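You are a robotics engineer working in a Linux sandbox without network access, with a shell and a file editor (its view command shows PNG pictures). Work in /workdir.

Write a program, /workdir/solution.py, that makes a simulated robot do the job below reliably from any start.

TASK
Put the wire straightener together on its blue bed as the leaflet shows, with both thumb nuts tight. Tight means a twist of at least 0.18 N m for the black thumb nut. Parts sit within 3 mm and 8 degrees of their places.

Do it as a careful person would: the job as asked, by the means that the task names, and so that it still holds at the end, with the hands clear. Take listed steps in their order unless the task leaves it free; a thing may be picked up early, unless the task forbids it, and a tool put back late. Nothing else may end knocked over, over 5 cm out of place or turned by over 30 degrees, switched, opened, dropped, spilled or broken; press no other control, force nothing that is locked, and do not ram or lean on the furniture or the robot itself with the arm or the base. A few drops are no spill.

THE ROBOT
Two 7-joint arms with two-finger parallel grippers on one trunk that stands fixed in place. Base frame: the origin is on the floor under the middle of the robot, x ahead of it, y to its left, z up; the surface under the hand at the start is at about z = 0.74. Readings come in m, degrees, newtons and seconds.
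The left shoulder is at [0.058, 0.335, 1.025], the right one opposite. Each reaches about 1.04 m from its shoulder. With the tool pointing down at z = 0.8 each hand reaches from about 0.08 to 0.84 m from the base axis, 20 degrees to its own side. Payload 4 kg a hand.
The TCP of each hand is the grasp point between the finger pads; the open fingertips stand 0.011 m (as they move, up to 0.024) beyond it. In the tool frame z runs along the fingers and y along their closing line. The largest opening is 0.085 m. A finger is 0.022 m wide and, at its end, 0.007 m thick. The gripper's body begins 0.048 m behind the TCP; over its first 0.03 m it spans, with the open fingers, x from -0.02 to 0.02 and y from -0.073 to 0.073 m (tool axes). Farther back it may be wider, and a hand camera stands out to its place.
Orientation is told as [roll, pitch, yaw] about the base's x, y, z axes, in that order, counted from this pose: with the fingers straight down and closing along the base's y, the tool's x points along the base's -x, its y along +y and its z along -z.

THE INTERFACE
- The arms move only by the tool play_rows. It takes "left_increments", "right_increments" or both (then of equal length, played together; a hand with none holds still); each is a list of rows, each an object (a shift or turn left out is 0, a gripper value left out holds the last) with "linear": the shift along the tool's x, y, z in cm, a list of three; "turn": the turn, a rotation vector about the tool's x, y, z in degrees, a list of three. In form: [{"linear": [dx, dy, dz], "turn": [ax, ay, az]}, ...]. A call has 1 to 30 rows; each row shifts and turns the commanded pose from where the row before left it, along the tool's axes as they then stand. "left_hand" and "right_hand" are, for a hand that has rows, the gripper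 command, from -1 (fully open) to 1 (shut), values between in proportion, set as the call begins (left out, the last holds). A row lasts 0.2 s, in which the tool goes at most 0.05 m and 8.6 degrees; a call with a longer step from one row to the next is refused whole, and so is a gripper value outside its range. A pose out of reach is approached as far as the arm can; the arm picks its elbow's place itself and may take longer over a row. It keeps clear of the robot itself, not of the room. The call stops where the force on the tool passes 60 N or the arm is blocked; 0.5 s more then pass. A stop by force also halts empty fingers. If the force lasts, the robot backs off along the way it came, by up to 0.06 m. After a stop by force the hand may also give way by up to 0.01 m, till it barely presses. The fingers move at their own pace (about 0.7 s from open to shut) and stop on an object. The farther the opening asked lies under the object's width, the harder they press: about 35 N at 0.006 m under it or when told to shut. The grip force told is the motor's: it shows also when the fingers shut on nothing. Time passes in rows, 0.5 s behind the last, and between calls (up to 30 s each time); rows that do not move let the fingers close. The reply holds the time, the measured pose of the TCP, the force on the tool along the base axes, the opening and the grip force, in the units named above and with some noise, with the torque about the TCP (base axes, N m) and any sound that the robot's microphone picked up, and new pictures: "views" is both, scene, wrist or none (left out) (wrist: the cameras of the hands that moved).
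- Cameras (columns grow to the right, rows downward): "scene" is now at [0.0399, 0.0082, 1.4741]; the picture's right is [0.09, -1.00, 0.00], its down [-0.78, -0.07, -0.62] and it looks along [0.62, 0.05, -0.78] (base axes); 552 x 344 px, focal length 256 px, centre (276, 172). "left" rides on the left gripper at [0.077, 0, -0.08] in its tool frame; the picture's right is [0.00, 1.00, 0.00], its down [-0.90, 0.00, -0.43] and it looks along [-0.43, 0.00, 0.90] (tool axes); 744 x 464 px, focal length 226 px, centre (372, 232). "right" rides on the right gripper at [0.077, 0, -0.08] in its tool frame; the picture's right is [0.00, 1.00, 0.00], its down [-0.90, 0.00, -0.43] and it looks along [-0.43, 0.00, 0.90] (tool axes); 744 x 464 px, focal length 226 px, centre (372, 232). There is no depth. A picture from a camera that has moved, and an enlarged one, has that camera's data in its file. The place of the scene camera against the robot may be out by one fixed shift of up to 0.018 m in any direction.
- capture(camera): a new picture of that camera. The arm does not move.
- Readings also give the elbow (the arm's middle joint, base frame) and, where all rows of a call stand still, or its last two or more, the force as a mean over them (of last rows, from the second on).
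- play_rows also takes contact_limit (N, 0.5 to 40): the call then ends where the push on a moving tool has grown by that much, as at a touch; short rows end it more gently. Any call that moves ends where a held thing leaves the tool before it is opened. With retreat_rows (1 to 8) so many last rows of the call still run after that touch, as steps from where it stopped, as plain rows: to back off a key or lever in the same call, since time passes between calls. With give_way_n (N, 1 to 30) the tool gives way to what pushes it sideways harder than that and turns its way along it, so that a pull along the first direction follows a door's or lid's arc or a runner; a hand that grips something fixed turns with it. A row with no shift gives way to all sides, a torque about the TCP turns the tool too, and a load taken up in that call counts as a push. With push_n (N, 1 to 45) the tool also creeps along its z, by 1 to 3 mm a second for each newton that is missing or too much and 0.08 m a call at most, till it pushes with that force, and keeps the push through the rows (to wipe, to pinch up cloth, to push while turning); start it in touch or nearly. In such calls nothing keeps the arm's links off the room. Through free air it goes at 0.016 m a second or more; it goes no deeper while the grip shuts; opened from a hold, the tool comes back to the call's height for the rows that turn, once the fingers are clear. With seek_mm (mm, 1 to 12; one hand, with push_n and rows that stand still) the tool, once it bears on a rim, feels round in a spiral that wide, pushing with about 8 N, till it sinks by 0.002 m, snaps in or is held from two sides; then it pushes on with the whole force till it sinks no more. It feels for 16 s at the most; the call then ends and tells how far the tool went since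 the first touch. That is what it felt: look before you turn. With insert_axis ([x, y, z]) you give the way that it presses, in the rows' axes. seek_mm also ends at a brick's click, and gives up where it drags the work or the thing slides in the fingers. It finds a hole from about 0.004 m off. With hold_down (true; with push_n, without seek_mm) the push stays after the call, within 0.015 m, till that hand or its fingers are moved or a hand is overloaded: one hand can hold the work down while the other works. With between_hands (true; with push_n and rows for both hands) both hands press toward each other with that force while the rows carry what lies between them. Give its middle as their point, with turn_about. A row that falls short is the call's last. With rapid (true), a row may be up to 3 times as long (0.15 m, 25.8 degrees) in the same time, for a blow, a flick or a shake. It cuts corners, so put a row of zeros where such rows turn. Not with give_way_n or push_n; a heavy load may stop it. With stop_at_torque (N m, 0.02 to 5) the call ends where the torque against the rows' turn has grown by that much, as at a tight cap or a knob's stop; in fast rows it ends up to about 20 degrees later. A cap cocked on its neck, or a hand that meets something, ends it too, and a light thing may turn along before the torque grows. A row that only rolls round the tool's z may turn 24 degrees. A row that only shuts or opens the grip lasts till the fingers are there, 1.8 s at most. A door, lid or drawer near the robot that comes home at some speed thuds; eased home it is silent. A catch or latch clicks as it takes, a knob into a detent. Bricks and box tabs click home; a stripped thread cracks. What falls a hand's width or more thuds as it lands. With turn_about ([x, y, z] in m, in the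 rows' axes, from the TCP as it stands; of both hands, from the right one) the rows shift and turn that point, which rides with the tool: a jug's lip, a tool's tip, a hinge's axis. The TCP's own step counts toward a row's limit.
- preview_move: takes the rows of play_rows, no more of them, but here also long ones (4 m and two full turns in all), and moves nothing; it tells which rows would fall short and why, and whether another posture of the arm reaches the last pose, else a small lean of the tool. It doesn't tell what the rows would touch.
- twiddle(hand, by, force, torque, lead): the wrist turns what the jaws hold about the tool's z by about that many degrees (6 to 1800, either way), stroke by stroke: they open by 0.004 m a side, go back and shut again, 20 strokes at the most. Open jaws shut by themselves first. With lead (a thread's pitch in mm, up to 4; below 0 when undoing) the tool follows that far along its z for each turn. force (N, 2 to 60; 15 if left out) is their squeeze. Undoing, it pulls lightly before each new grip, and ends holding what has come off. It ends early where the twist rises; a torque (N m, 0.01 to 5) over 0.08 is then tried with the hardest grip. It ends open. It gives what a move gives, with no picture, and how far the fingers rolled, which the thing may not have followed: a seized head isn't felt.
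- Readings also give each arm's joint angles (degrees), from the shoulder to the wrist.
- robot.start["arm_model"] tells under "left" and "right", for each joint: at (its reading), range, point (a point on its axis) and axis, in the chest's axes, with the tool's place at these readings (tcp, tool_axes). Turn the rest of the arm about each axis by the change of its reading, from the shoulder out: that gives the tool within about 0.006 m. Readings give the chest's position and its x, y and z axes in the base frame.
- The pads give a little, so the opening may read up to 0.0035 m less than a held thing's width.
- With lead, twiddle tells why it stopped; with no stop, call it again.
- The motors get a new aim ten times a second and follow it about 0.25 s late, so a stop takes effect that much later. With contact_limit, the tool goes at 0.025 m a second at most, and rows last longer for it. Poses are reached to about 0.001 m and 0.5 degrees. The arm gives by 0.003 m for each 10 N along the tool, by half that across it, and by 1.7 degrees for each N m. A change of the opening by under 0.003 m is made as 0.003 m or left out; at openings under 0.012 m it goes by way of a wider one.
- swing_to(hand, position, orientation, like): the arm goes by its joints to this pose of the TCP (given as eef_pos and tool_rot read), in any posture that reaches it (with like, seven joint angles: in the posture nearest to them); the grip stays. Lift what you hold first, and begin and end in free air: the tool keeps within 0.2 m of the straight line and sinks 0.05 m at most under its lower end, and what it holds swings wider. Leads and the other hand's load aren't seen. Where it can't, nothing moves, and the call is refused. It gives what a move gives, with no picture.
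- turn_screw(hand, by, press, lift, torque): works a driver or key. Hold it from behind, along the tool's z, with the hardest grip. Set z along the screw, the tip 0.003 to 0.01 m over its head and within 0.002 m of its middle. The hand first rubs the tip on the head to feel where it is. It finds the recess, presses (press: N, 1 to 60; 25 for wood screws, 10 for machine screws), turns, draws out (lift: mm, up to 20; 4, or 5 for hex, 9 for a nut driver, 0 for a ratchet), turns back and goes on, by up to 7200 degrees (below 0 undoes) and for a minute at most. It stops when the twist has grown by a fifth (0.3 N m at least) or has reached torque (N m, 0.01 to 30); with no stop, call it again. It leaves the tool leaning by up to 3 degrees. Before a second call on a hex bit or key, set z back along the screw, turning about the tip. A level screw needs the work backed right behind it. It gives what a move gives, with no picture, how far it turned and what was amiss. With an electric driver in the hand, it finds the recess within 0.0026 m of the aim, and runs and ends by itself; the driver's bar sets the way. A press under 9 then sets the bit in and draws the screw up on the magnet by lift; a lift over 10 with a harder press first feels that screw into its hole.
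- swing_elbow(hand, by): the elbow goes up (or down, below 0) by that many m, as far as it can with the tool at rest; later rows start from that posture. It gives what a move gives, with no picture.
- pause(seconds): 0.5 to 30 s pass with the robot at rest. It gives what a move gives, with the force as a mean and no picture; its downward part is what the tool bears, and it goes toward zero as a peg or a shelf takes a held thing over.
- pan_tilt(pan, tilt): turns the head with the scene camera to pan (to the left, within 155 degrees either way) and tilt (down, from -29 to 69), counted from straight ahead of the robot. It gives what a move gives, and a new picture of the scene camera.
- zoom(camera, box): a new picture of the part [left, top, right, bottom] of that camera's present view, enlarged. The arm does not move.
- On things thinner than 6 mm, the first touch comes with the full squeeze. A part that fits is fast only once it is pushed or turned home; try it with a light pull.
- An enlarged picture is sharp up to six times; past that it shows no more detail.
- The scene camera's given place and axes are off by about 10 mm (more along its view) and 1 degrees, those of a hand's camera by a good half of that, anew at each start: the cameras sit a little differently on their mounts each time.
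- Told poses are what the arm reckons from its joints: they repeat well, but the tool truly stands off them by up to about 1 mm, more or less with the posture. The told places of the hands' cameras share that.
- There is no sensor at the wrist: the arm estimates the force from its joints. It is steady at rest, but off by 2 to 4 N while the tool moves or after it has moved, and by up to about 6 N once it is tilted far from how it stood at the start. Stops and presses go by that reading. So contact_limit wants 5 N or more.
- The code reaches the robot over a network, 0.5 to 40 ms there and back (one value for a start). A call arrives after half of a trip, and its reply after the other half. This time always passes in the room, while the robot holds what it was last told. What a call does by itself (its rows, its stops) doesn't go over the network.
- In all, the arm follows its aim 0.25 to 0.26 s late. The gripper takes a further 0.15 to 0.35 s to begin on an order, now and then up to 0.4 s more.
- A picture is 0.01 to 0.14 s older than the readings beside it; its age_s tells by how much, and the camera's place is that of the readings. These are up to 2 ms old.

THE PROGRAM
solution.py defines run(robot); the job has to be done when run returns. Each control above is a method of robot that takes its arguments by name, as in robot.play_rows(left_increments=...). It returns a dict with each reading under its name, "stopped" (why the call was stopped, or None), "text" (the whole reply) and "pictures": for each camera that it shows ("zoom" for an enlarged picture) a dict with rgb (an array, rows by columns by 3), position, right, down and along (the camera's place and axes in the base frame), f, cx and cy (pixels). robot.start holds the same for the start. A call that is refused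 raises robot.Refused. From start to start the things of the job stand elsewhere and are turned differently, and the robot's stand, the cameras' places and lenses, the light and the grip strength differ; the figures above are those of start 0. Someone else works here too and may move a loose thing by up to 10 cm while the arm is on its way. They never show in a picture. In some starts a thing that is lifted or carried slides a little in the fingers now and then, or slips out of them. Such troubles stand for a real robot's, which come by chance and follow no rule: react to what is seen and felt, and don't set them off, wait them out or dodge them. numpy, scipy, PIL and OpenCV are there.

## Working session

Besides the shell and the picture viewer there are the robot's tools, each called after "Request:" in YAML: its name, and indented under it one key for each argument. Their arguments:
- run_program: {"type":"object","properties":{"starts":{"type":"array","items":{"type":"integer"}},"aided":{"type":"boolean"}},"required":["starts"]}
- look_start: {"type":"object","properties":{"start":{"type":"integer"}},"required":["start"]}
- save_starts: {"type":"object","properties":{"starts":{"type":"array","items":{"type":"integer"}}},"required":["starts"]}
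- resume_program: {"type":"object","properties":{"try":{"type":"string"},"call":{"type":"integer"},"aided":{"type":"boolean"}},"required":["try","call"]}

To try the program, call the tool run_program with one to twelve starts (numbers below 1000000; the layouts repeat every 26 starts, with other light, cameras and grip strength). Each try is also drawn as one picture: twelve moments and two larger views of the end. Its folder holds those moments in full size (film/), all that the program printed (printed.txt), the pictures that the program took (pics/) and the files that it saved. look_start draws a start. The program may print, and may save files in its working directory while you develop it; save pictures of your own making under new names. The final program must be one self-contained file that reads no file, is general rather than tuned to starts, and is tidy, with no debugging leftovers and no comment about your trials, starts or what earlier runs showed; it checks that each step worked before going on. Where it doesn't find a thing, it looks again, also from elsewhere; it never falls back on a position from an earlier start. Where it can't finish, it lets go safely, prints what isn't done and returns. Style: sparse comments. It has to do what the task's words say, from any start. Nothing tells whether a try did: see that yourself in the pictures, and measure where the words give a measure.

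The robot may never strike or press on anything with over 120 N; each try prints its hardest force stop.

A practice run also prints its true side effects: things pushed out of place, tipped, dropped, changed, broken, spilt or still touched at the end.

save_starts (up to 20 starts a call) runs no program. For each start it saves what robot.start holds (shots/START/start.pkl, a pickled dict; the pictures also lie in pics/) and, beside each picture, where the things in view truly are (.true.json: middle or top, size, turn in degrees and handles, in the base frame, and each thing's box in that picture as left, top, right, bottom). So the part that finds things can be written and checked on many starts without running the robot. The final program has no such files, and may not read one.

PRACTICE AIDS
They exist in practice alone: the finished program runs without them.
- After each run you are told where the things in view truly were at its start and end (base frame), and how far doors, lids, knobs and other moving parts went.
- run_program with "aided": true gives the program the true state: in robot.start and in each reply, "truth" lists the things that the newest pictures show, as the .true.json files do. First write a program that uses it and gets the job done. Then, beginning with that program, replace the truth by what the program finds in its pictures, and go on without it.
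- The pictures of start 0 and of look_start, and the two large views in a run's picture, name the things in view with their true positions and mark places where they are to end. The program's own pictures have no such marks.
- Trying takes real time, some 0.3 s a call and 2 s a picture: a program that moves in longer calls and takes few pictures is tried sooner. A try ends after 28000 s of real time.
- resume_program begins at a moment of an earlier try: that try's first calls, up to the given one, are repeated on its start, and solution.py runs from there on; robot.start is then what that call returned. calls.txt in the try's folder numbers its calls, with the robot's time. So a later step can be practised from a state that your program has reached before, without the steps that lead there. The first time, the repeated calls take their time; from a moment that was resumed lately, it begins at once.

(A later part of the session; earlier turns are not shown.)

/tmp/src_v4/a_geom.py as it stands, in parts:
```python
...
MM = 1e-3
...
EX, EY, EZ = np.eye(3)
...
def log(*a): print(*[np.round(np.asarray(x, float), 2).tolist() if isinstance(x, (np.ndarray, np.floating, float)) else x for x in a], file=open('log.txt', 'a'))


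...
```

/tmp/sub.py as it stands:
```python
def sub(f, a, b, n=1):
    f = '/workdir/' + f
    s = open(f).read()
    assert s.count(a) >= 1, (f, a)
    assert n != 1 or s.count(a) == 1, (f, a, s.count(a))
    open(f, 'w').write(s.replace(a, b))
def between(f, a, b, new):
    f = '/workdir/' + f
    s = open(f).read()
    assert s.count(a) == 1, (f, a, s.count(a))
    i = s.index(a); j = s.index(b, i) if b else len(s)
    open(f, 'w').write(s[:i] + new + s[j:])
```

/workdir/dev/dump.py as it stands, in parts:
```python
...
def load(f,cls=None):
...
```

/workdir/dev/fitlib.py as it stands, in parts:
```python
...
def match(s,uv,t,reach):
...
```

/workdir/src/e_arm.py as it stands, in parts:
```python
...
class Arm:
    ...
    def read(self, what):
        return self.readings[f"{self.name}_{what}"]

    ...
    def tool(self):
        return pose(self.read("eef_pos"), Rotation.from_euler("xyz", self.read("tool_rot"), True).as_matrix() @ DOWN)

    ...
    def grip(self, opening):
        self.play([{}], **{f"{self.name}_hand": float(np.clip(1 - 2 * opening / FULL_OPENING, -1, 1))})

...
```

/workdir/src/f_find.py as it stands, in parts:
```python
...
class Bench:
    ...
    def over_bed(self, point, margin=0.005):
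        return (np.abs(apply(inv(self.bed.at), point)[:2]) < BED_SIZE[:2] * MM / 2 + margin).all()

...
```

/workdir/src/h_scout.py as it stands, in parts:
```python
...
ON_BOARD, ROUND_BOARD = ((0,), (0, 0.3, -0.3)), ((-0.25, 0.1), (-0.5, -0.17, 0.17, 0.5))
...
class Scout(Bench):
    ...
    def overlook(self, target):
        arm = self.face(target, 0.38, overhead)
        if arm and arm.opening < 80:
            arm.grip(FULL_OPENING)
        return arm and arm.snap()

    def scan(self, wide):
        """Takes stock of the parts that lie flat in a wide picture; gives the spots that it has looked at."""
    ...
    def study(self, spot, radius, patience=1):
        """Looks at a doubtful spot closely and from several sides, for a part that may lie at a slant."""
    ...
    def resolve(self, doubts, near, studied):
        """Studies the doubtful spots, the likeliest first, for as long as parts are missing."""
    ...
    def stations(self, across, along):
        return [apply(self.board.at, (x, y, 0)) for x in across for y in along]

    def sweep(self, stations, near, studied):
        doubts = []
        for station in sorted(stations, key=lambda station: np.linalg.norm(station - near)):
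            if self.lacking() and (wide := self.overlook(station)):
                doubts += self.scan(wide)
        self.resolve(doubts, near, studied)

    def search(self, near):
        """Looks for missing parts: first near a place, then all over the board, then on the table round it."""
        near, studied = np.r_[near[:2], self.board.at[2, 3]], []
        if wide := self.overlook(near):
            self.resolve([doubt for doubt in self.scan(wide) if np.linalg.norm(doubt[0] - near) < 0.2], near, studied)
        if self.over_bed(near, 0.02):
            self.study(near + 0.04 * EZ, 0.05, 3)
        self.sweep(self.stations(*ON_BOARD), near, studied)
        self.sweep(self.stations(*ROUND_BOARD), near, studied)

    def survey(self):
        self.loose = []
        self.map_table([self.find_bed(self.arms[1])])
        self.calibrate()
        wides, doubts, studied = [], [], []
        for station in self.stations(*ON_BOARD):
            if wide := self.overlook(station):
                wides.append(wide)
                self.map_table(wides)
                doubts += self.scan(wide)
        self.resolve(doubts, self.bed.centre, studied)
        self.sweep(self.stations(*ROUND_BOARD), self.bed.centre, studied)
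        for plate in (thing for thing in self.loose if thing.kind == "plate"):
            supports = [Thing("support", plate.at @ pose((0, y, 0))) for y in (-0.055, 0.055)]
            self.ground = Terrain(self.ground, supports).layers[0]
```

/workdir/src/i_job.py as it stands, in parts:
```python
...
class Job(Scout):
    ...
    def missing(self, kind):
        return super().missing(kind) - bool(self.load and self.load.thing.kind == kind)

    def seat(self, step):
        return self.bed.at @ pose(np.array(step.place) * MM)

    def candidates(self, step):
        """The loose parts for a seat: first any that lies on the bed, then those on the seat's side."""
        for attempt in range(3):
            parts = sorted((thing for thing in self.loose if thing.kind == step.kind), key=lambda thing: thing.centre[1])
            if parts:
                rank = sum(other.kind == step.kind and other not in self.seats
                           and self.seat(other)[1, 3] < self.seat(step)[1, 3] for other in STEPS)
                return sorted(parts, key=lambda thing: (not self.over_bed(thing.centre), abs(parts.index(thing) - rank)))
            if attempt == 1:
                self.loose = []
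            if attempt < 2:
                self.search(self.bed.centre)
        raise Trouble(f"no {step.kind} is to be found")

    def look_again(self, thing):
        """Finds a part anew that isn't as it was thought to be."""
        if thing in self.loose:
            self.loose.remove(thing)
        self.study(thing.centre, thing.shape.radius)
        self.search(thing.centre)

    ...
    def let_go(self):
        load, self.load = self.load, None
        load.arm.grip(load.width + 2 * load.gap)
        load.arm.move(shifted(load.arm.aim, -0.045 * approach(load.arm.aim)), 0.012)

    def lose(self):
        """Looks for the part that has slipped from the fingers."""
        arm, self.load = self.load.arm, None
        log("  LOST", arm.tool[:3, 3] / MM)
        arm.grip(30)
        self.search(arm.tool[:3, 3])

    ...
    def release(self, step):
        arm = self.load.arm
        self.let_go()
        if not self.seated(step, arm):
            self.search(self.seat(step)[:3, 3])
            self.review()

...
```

```bash
cd /workdir && cat > /tmp/ed.py <<'EOF'
exec(open('/tmp/sub.py').read())
H='src/h_scout.py'; J='src/i_job.py'
between(H,'    def search(self, near):','    def survey(','''    def search(self, near, kind):
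        """Looks for a missing part: first near a place, then all over the board, then on the table round it."""
        near, studied = np.r_[near[:2], self.board.at[2, 3]], []
        doubts = self.scan(wide) if (wide := self.overlook(near)) else []
        if self.missing(kind) > 0:
            self.resolve([doubt for doubt in doubts if np.linalg.norm(doubt[0] - near) < 0.2], near, studied)
        if self.missing(kind) > 0 and self.over_bed(near, 0.02):
            self.study(near + 0.04 * EZ, 0.05, 3)
        for places in (ON_BOARD, ROUND_BOARD):
            if self.missing(kind) > 0:
                self.sweep(self.stations(*places), near, studied)

''')
sub(J,'self.search(self.bed.centre)','self.search(self.bed.centre, step.kind)')
sub(J,'self.search(thing.centre)','self.search(thing.centre, thing.kind)')
sub(J,'''        arm, self.load = self.load.arm, None
        log("  LOST", arm.tool[:3, 3] / MM)
        arm.grip(30)
        self.search(arm.tool[:3, 3])''','''        load, self.load = self.load, None
        log("  LOST", load.arm.tool[:3, 3] / MM)
        load.arm.grip(30)
        self.search(load.arm.tool[:3, 3], load.thing.kind)''')
sub(J,'self.search(self.seat(step)[:3, 3])','self.search(self.seat(step)[:3, 3], step.kind)')
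EOF
python3 /tmp/ed.py; for r in runs/028_start*; do echo == $r; grep -E "^cal|^survey" $r/log.txt; awk '/^(block|bar|spacer|roller|guide|plate|nut) /{k=$1; for(i=1;i<=NF;i++) if($i=="left"||$i=="right") a=$i} /SEEK|BLOCKED|NO ROOM|SLID|LOST/{print k,a,substr($0,1,70)}' $r/log.txt; done
```

```text
== runs/028_start1
cal right [706.15, 60.65, 775.0] [3.48, -1.74, 12.09]
cal left [704.59, 59.77, 775.16] [3.39, 2.59, -4.72]
survey 193.1 []
block left   SEEK [1.85, 1.44, -0.6] [-0.4, 0.7, 0.4] ft hand): it sank and bears
block left   LOST [635.7, 292.1, 825.2]
bar right   SEEK [-0.11, -1.24, -0.43] [-0.9, -2.7, 1.2] ght hand): it sank and 
spacer right   SLID? 0.44 0.56 0.54
spacer right   SEEK [-1.18, -1.03, -1.22] [0.2, 0.0, 1.6] ght hand): it sank and be
spacer left   SLID? 0.44 0.56 0.83
roller left   LOST [716.4, 268.3, 818.8]
guide right   SLID? 0.58 0.7 0.65
guide right   SEEK [-1.71, -0.33, -0.17] [-0.9, -0.6, 1.3] ght hand): it sank and 
guide left   LOST [630.5, 31.3, 840.5]
guide left   LOST [647.8, 63.7, 843.9]
== runs/028_start10
cal right [704.31, 59.88, 775.21] [1.72, 1.88, 5.78]
cal left [705.4, 60.65, 773.63] [0.32, -2.81, -13.31]
survey 426.3 ['nut']
spacer left   SLID? 0.46 0.58 0.66
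spacer left   NO ROOM True 0.0
spacer left   SEEK [0.04, -0.66, 1.38] [-6.1, -2.1, 11.3] None
guide right   SLID? 0.53 0.65 0.72
guide left   SEEK [-1.59, -0.23, -0.36] [2.2, -0.9, 2.6] ft hand): it sank and be
== runs/028_start2
cal right [604.52, 59.39, 775.34] [-1.04, -4.48, -0.13]
cal left [605.44, 59.96, 774.84] [2.14, -0.66, -11.53]
survey 205.3 []
bar right   SEEK [-0.73, -1.04, -1.45] [-0.6, -0.4, 2.3] ght hand): it sank and 
spacer left   SEEK [-0.92, 0.49, -0.91] [-0.1, -1.2, 2.0] ft hand): it sank and be
roller left   LOST [656.2, 206.1, 836.3]
guide right   SEEK [-1.33, 0.13, -0.4] [-1.1, -0.4, 2.7] ght hand): it sank and be
nut right   SEEK [-0.38, 2.7, -0.32] [-1.1, -0.5, 2.0] ght hand): it sank and be
nut right   SEEK [-1.45, 0.22, -0.04] [-1.7, 0.8, 2.7] ght hand): it sank and be
== runs/028_start7
cal right [655.2, -39.89, 775.34] [-4.32, -3.27, 3.53]
cal left [656.0, -39.33, 774.3] [-3.29, -3.33, -2.71]
survey 275.8 []
bar right   SEEK [-1.86, -0.69, -0.33] [0.0, 1.4, 1.0] ght hand): it sank and be
spacer left   SEEK [-1.42, 0.51, -1.15] [-0.2, -0.4, 1.4] ft hand): it sank and be
spacer left   SEEK [-1.31, 0.32, -0.63] [0.8, 0.4, 2.8] ft hand): it sank and bear
roller left   SEEK [-1.38, 0.24, -0.55] [-0.9, 0.0, 0.6] ft hand): it sank and bea
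roller left   SEEK [-1.02, 0.25, -0.63] [-2.0, -1.4, 1.5] ft hand): it sank and be
roller left   SEEK [-3.72, 1.21, -0.48] [0.5, -0.8, 1.4] ft hand): it sank and bea
guide right   SLID? 0.55 0.67 0.72
== runs/028_start8
cal right [655.45, -41.0, 774.83] [-1.72, 6.16, -0.29]
cal left [654.85, -39.73, 775.47] [-3.16, -4.77, -9.09]
survey 200.9 []
block right   BLOCKED
block left   LOST [577.8, 79.6, 824.1]
spacer right   SEEK [-1.06, 0.09, 0.95] [-0.8, 0.1, 2.1] ght hand): it sank and bea
spacer left   SEEK [-0.74, 0.65, -0.78] [1.6, -0.2, 0.4] ft hand): it sank and bea
roller left   LOST [685.3, 104.3, 842.1]
guide right   SEEK [-2.02, 0.81, -0.91] [0.1, -0.3, 1.9] ght hand): it sank and be
plate right   SEEK [-0.56, -1.02, 0.49] [0.2, 0.0, 3.1] ght hand): it sank and bea
nut right   SEEK [-0.17, 1.27, 0.18] [-0.2, -0.2, 1.5] ght hand): it sank and be
== runs/028_start9
cal right [654.23, 59.53, 775.04] [2.12, -2.55, 18.99]
cal left [655.66, 60.27, 774.9] [-5.31, -1.36, -2.86]
survey 189.9 []
bar right   SLID? 0.58 0.7 0.79
bar right   SEEK [1.79, 2.06, 2.17] [-2.6, 0.9, 0.3] ght hand): it sank and bear
spacer left   SEEK [-1.57, -0.34, -0.02] [0.1, 0.7, 2.2] ft hand): it sank and bea
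spacer left   SLID? 0.5 0.62 0.59
roller left   SEEK [-0.93, 0.36, 0.43] [1.5, 0.9, 1.9] ft hand): it sank and bears
guide left   SEEK [-1.07, 0.21, -0.03] [2.0, -1.0, 3.4] ft hand): it sank and bea
nut right   SLID? 0.5 0.62 0.5
nut left   SLID? 0.47 0.59 0.52
nut left   SEEK [-2.79, -3.38, 6.05] [3.8, -4.5, 7.8] None
nut left   BLOCKED
nut left   SEEK [-1.37, 1.68, -0.55] [1.1, 0.1, 3.2] ft hand): it sank and bear
```

```bash
cd /workdir && cat > /tmp/st.py <<'EOF'
import re,sys,glob,numpy as np
rows=[]
for r in sorted(sum([glob.glob(a) for a in sys.argv[1:]],[])):
    cur=None
    for l in open(r+'/log.txt'):
        v=lambda k=0: np.array(eval(re.findall(r'\[[^\]]*\]',l)[k]))
        m=re.match(r'(block|bar|spacer|roller|guide|plate|nut) \(',l)
        if m: cur=dict(run=r[5:],kind=m.group(1),arm='left' if ' left ' in l else 'right',lean=float(l.split()[-1]))
        elif cur is None: continue
        elif l.startswith('  in hand'): cur['hand']=v(); cur['hrot']=v(1)
        elif l.startswith('  bed') and 'short' not in cur: cur['bed']=v()
        elif l.startswith('  short') and 'short' not in cur: cur['short']=v(); cur['F']=v(1); rows.append(cur)
        elif l.startswith('  SEEK') and 'seek' not in cur: cur['seek']=v()
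        elif l.startswith('  seated') and 'seated' not in cur: cur['seated']=v()
for c in rows: print(c['run'],c['kind'].ljust(6),c['arm'].ljust(5),int(c['lean']),'hand',c['hand'],'bed',c['bed'][:2],'short',c['short'],'SEEK '+str(c['seek']) if 'seek' in c else '')
for a in ('left','right'):
    s=[c for c in rows if c['arm']==a]
    print(a,len(s),'seeks',sum('seek' in c for c in s),'short',np.mean([c['short'] for c in s if 'seek' not in c],0).round(2),'bed',np.mean([c['bed'] for c in s],0).round(2),np.std([c['bed'] for c in s],0).round(2),'seek',np.median([c['seek'] for c in s if 'seek' in c],0))
EOF
python3 /tmp/st.py 'runs/028_*'
```

```text
028_start1 block  left  0 hand [ 0.42 -0.73 -0.03] bed [-0.26  0.06] short [ 1.85 -1.16  4.5 ] SEEK [ 1.85  1.44 -0.6 ]
028_start1 block  left  0 hand [ 0.09 -0.71 -0.02] bed [-0.17  0.34] short [0.28 0.34 0.09] 
028_start1 bar    right 9 hand [-0.31  1.06 -0.01] bed [-0.49 -0.02] short [ 1.29 -0.34  4.47] SEEK [-0.11 -1.24 -0.43]
028_start1 spacer right 30 hand [-0.59  0.01  0.  ] bed [0.01 0.15] short [-0.08 -0.13 23.78] SEEK [-1.18 -1.03 -1.22]
028_start1 spacer left  10 hand [-0.54 -0.63 -0.02] bed [0.09 0.22] short [ 0.02  0.16 -0.52] 
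028_start1 spacer left  0 hand [ 2.96 -0.36 -0.01] bed [0.11 0.24] short [ 0.6   0.18 -0.45] 
028_start1 roller left  10 hand [ 0.11 -0.64 -0.01] bed [-0.35  0.14] short [-0.08  0.55  0.04] 
028_start1 roller left  0 hand [ 0.07 -0.7  -0.01] bed [ 0.21 -0.1 ] short [ 0.33  0.44 -0.26] 
028_start1 roller left  0 hand [-0.36 -0.61  0.  ] bed [-0.12 -0.11] short [ 0.4  -0.18  0.06] 
028_start1 roller left  0 hand [ 0.14 -0.64 -0.02] bed [-0.1   0.34] short [0.66 0.23 0.2 ] 
028_start1 roller left  0 hand [ 0.19 -0.63 -0.05] bed [0.19 0.1 ] short [0.15 0.09 0.08] 
028_start1 guide  right 0 hand [-0.28  0.59 -0.01] bed [-0.22 -0.6 ] short [-0.21 -0.03  7.83] SEEK [-1.71 -0.33 -0.17]
028_start1 guide  left  0 hand [ 1.31 -0.6  -0.01] bed [0.2 0.3] short [0.61 0.16 0.95] 
028_start10 block  left  0 hand [-0.02  0.26 -0.02] bed [-0.13 -0.29] short [-0.18 -0.56 -0.48] 
028_start10 block  left  0 hand [-1.6   0.26 -0.01] bed [-0.01  0.08] short [ 0.39 -0.61 -0.35] 
028_start10 bar    right 10 hand [ 1.41 -0.11 -0.01] bed [-0.29 -0.17] short [ 0.49  0.38 -0.27] 
028_start10 spacer left  10 hand [-1.12  0.25 -0.02] bed [-0.14  0.03] short [-0.08  0.15 -0.6 ] 
028_start10 spacer left  10 hand [-0.48  0.27 -0.01] bed [-0.19  0.  ] short [-0.11 -0.08 -0.01] 
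028_start10 spacer left  0 hand [0.58 0.18 0.03] bed [0.22 0.41] short [-0.26 -1.56  2.68] SEEK [ 0.04 -0.66  1.38]
028_start10 roller left  19 hand [-0.36  0.3   0.07] bed [0.29 0.71] short [-0.16 -0.64  0.46] 
028_start10 roller left  10 hand [-0.38  0.28  0.  ] bed [0.36 0.39] short [-0.06 -0.45 -0.25] 
028_start10 roller left  0 hand [-0.41  0.28 -0.03] bed [0.22 0.16] short [-0.16  0.03 -0.36] 
028_start10 roller left  0 hand [ 0.26  0.25 -0.06] bed [-0.16 -0.4 ] short [-0.15  0.35 -0.36] 
028_start10 roller left  0 hand [-0.18  0.26 -0.03] bed [-0.12 -0.01] short [ 0.3   0.39 -0.12] 
028_start10 guide  right 0 hand [ 0.25 -0.01  1.89] bed [-0.05  0.02] short [ 0.57 -0.47 -0.52] 
028_start10 guide  left  0 hand [-0.39 -0.03  0.02] bed [ 0.07 -0.02] short [ 0.31 -0.63  7.04] SEEK [-1.59 -0.23 -0.36]
028_start2 block  left  0 hand [-0.02 -0.45 -0.06] bed [-0.49  0.39] short [ 0.02  0.21 -0.39] 
028_start2 block  left  0 hand [ 0.08 -0.43 -0.04] bed [-0.3  -0.67] short [ 0.08 -0.48 -0.09] 
028_start2 bar    right 0 hand [-0.61 -0.02 -0.01] bed [ 0.36 -0.09] short [0.67 1.16 8.65] SEEK [-0.73 -1.04 -1.45]
028_start2 spacer left  0 hand [-0.69 -0.37 -0.01] bed [-0.39 -0.  ] short [ 0.15  0.63 -0.41] 
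028_start2 spacer left  0 hand [-0.46 -0.34 -0.01] bed [0.08 0.23] short [ 0.08 -0.11 24.49] SEEK [-0.92  0.49 -0.91]
028_start2 spacer left  0 hand [ 0.16 -0.3  -0.01] bed [ 0.07 -0.37] short [-0.17  0.08  0.21] 
028_start2 roller left  0 hand [-0.09 -0.38 -0.06] bed [-0.12  0.01] short [-0.15 -0.26 -0.64] 
028_start2 roller left  0 hand [-0.59 -0.33 -0.03] bed [-0.08 -0.3 ] short [-0.09 -0.32 -0.1 ] 
028_start2 roller left  0 hand [-1.3  -0.29 -0.08] bed [ 0.04 -0.44] short [ 0.43  0.2  -0.4 ] 
028_start2 roller left  0 hand [-0.47 -0.32 -0.1 ] bed [-0.35  0.31] short [ 0.35 -0.27 -0.27] 
028_start2 roller left  0 hand [ 1.14 -0.35  0.11] bed [-0.06  0.23] short [ 0.94 -0.22  1.13] 
028_start2 guide  right 0 hand [-1.19 -0.13 -0.02] bed [ 0.39 -0.05] short [-0.03 -0.07  8.4 ] SEEK [-1.33  0.13 -0.4 ]
028_start2 guide  left  0 hand [ 0.61 -0.05  0.02] bed [0.18 0.19] short [ 0.69 -0.07  0.55] 
028_start2 plate  right 0 hand [ 0.08 -0.59  0.11] bed [0.55 0.33] short [-0.53  0.55  1.29] 
028_start2 nut    right 0 hand [-0.98 -0.37 -0.05] bed [0.26 0.19] short [0.52 0.6  4.68] SEEK [-0.38  2.7  -0.32]
028_start2 nut    right 9 hand [ 0.3  -0.38 -0.05] bed [ 0.72 -0.19] short [-0.65 -0.08  3.46] SEEK [-1.45  0.22 -0.04]
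028_start7 block  left  0 hand [-0.18 -0.06  0.03] bed [-0.26 -0.22] short [0.15 0.06 0.46] 
028_start7 block  left  0 hand [-1.79 -0.   -0.03] bed [-0.23 -0.19] short [-0.11  0.32 -0.48] 
028_start7 bar    right 0 hand [ 0.07 -0.35 -0.01] bed [-0.31 -0.02] short [ 0.44 -0.39  4.27] SEEK [-1.86 -0.69 -0.33]
028_start7 spacer left  20 hand [-1.05 -0.01  0.01] bed [-0.22 -0.17] short [-0.45 -0.19  0.06] 
028_start7 spacer left  10 hand [-1.4  -0.08 -0.01] bed [ 0.1  -0.13] short [-5.200e-01  1.000e-02  1.765e+01] SEEK [-1.42  0.51 -1.15]
028_start7 spacer left  0 hand [-0.3  -0.01 -0.  ] bed [0.16 0.07] short [-1.000e-02 -8.000e-02  2.477e+01] SEEK [-1.31  0.32 -0.63]
028_start7 roller right 9 hand [-0.6  -0.36 -0.  ] bed [-0.86 -0.28] short [ 0.09  0.33 -0.47] 
028_start7 roller left  0 hand [-0.41 -0.12  0.03] bed [0.05 0.05] short [ 0.92 -0.86 15.65] SEEK [-1.38  0.24 -0.55]
028_start7 roller left  0 hand [-0.63 -0.04 -0.03] bed [1.51 0.13] short [-0.32  0.05 14.57] SEEK [-1.02  0.25 -0.63]
028_start7 roller left  10 hand [-0.93 -0.06 -0.07] bed [ 0.17 -0.19] short [ 0.58 -0.39 15.92] SEEK [-3.72  1.21 -0.48]
028_start7 roller left  0 hand [-1.23 -0.03 -0.09] bed [-0.16 -0.17] short [-0.83 -0.09 -0.06] 
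028_start7 guide  right 0 hand [-0.58 -0.13 -0.09] bed [-0.47  0.14] short [ 0.38  0.3  -0.61] 
028_start7 guide  left  0 hand [-0.21 -0.1   0.  ] bed [ 0.21 -0.3 ] short [-0.06 -0.26  0.11] 
028_start7 plate  right 0 hand [-0.2  -0.51  0.07] bed [-0.74  0.23] short [0.15 0.08 1.59] 
028_start7 nut    right 0 hand [-0.38 -0.3   0.04] bed [-0.54 -0.07] short [0.47 0.23 0.37] 
028_start7 nut    right 9 hand [-0.16 -0.21  0.02] bed [-0.45 -0.05] short [0.45 0.19 0.56] 
028_start8 block  right 0 hand [ 0.15 -0.37 -0.03] bed [ 0.09 -0.02] short [0.06 0.57 4.81] 
028_start8 block  left  0 hand [ 0.07  0.24 -0.02] bed [-0.57 -0.03] short [ 0.17  0.14 -0.35] 
028_start8 bar    left  30 hand [ 0.33  0.2  -0.  ] bed [ 0.38 -0.33] short [-0.4  -0.27 -0.03] 
028_start8 spacer right 10 hand [-1.48 -0.21  0.  ] bed [-0.18  0.65] short [ 0.14  0.09 25.95] SEEK [-1.06  0.09  0.95]
028_start8 spacer left  0 hand [ 0.38  0.17 -0.02] bed [-0.42 -0.4 ] short [ 0.46  0.49 -0.49] 
028_start8 spacer left  0 hand [-1.09  0.22 -0.03] bed [-0.11  0.53] short [ 0.26 -0.05 22.42] SEEK [-0.74  0.65 -0.78]
028_start8 roller left  20 hand [0.65 0.13 0.02] bed [ 0.22 -0.1 ] short [-0.04  0.47  0.38] 
028_start8 roller left  10 hand [ 0.58  0.19 -0.07] bed [-0.35 -0.17] short [ 0.33  0.2  -0.04] 
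028_start8 roller left  0 hand [ 0.41  0.21 -0.04] bed [0.78 0.25] short [-0.08 -0.4  -0.12] 
028_start8 roller left  0 hand [ 0.82  0.19 -0.08] bed [-0.03 -0.3 ] short [ 0.48  0.36 -0.05] 
028_start8 roller left  0 hand [-0.32  0.19 -0.03] bed [ 0.13 -0.38] short [ 0.17 -0.32  0.23] 
028_start8 guide  right 0 hand [-1.18  0.02 -0.01] bed [-0.24  0.08] short [0.58 0.61 8.09] SEEK [-2.02  0.81 -0.91]
028_start8 guide  left  0 hand [ 1.15 -0.16  0.01] bed [ 0.13 -0.  ] short [ 0.18 -0.01  0.57] 
028_start8 plate  right 0 hand [-0.13 -0.4  -0.  ] bed [0.09 0.26] short [ 1.54  0.28 16.59] SEEK [-0.56 -1.02  0.49]
028_start8 nut    right 0 hand [-1.46 -0.34  0.01] bed [-0.46  0.53] short [ 0.13 -0.43  4.78] SEEK [-0.17  1.27  0.18]
028_start9 block  left  0 hand [-0.03  0.22 -0.03] bed [ 0.1  -0.11] short [-0.17 -0.07 -0.18] 
028_start9 block  left  0 hand [-0.21  0.23 -0.01] bed [-0.26  0.04] short [-0.26 -0.06 -0.23] 
028_start9 bar    right 0 hand [ 2.83 -0.15 -2.72] bed [-0.36 -0.2 ] short [0.29 0.06 7.47] SEEK [1.79 2.06 2.17]
028_start9 spacer left  0 hand [-1.19  0.12 -0.01] bed [0.13 0.02] short [ 0.73 -0.54 26.18] SEEK [-1.57 -0.34 -0.02]
028_start9 spacer left  0 hand [-1.14 -0.22 -0.01] bed [0.17 0.08] short [-0.54  0.02 -0.07] 
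028_start9 spacer left  0 hand [-1.55  0.11 -0.03] bed [-0.11 -0.01] short [-0.42 -0.96 -0.19] 
028_start9 roller left  9 hand [-0.91  0.12 -0.04] bed [0.27 0.35] short [-0.24  0.31 -0.65] 
028_start9 roller left  9 hand [-0.93  0.1   0.06] bed [0.51 0.25] short [-0.58  0.53  0.12] 
028_start9 roller left  0 hand [-0.66  0.13 -0.  ] bed [0.32 0.22] short [ 0.37  0.1  -0.3 ] 
028_start9 roller left  10 hand [-0.86  0.09  0.04] bed [-0.03 -0.07] short [-0.53  0.03  0.27] 
028_start9 roller left  0 hand [-0.02  0.12  0.04] bed [ 0.03 -0.33] short [-0.73  0.36 15.13] SEEK [-0.93  0.36  0.43]
028_start9 guide  right 0 hand [ 0.9  -0.01 -0.01] bed [-0.39  0.43] short [ 0.56 -0.46 -0.39] 
028_start9 guide  left  0 hand [-0.86 -0.11 -0.01] bed [0.01 0.33] short [-0.57  0.21  8.57] SEEK [-1.07  0.21 -0.03]
028_start9 plate  right 10 hand [ 0.82 -0.31 -0.02] bed [-0.23 -0.25] short [-0.    0.37  0.51] 
028_start9 nut    right 0 hand [ 1.15 -0.29  0.06] bed [0.02 0.35] short [ 0.94 -0.37  0.74] 
028_start9 nut    left  29 hand [-0.43  0.42 -0.01] bed [-0.08  0.18] short [-0.09  0.02  6.55] SEEK [-2.79 -3.38  6.05]
028_start9 nut    left  0 hand [-0.91  0.1   0.03] bed [0.5  0.03] short [-0.07 -0.32  3.75] SEEK [-1.37  1.68 -0.55]
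left 65 seeks 15 short [ 0.05  0.01 -0.07] bed [ 0.03  0.02 -0.  ] [0.31 0.26 0.06] seek [-1.31  0.32 -0.55]
right 25 seeks 13 short [0.3  0.14 0.63] bed [-0.15  0.05  0.01] [0.39 0.27 0.05] seek [-1.06  0.09 -0.32]
```

```bash
cd /workdir && ls && wc -l src/*.py && cat build.sh dropbuild.sh && ls runs | tail -30
```

```text
build.sh
dev
dropbuild.sh
pics
resbuild.sh
runs
shots
solution.py
src
start0
   188 src/a_geom.py
   164 src/b_shapes.py
   255 src/c_vision.py
    81 src/d_terrain.py
   196 src/e_arm.py
   331 src/f_find.py
   193 src/g_plan.py
   229 src/h_scout.py
   437 src/i_job.py
  2074 total
#!/bin/bash
cd /workdir; cat src/[a-y]_*.py "$@" > solution.py; python3 -c "import ast;ast.parse(open('solution.py').read())"
#!/bin/bash
cd /workdir; sed "s/@SEED@/$1/; s/@DROPS@/$2/" dev/t_drop.py > /tmp/t_drop.py; ./build.sh /tmp/t_drop.py
012_start9
013_start1
013_start7
014_start7
015_start7
016_start7
017_start0
017_start1
017_start12
017_start5
018_start12
019_start12
020_start12
021_start0
022_start1
023_start1
023_start2
024_start11
024_start3
024_start4
024_start6
025_start11
026_start11
027_start11
028_start1
028_start10
028_start2
028_start7
028_start8
028_start9
```

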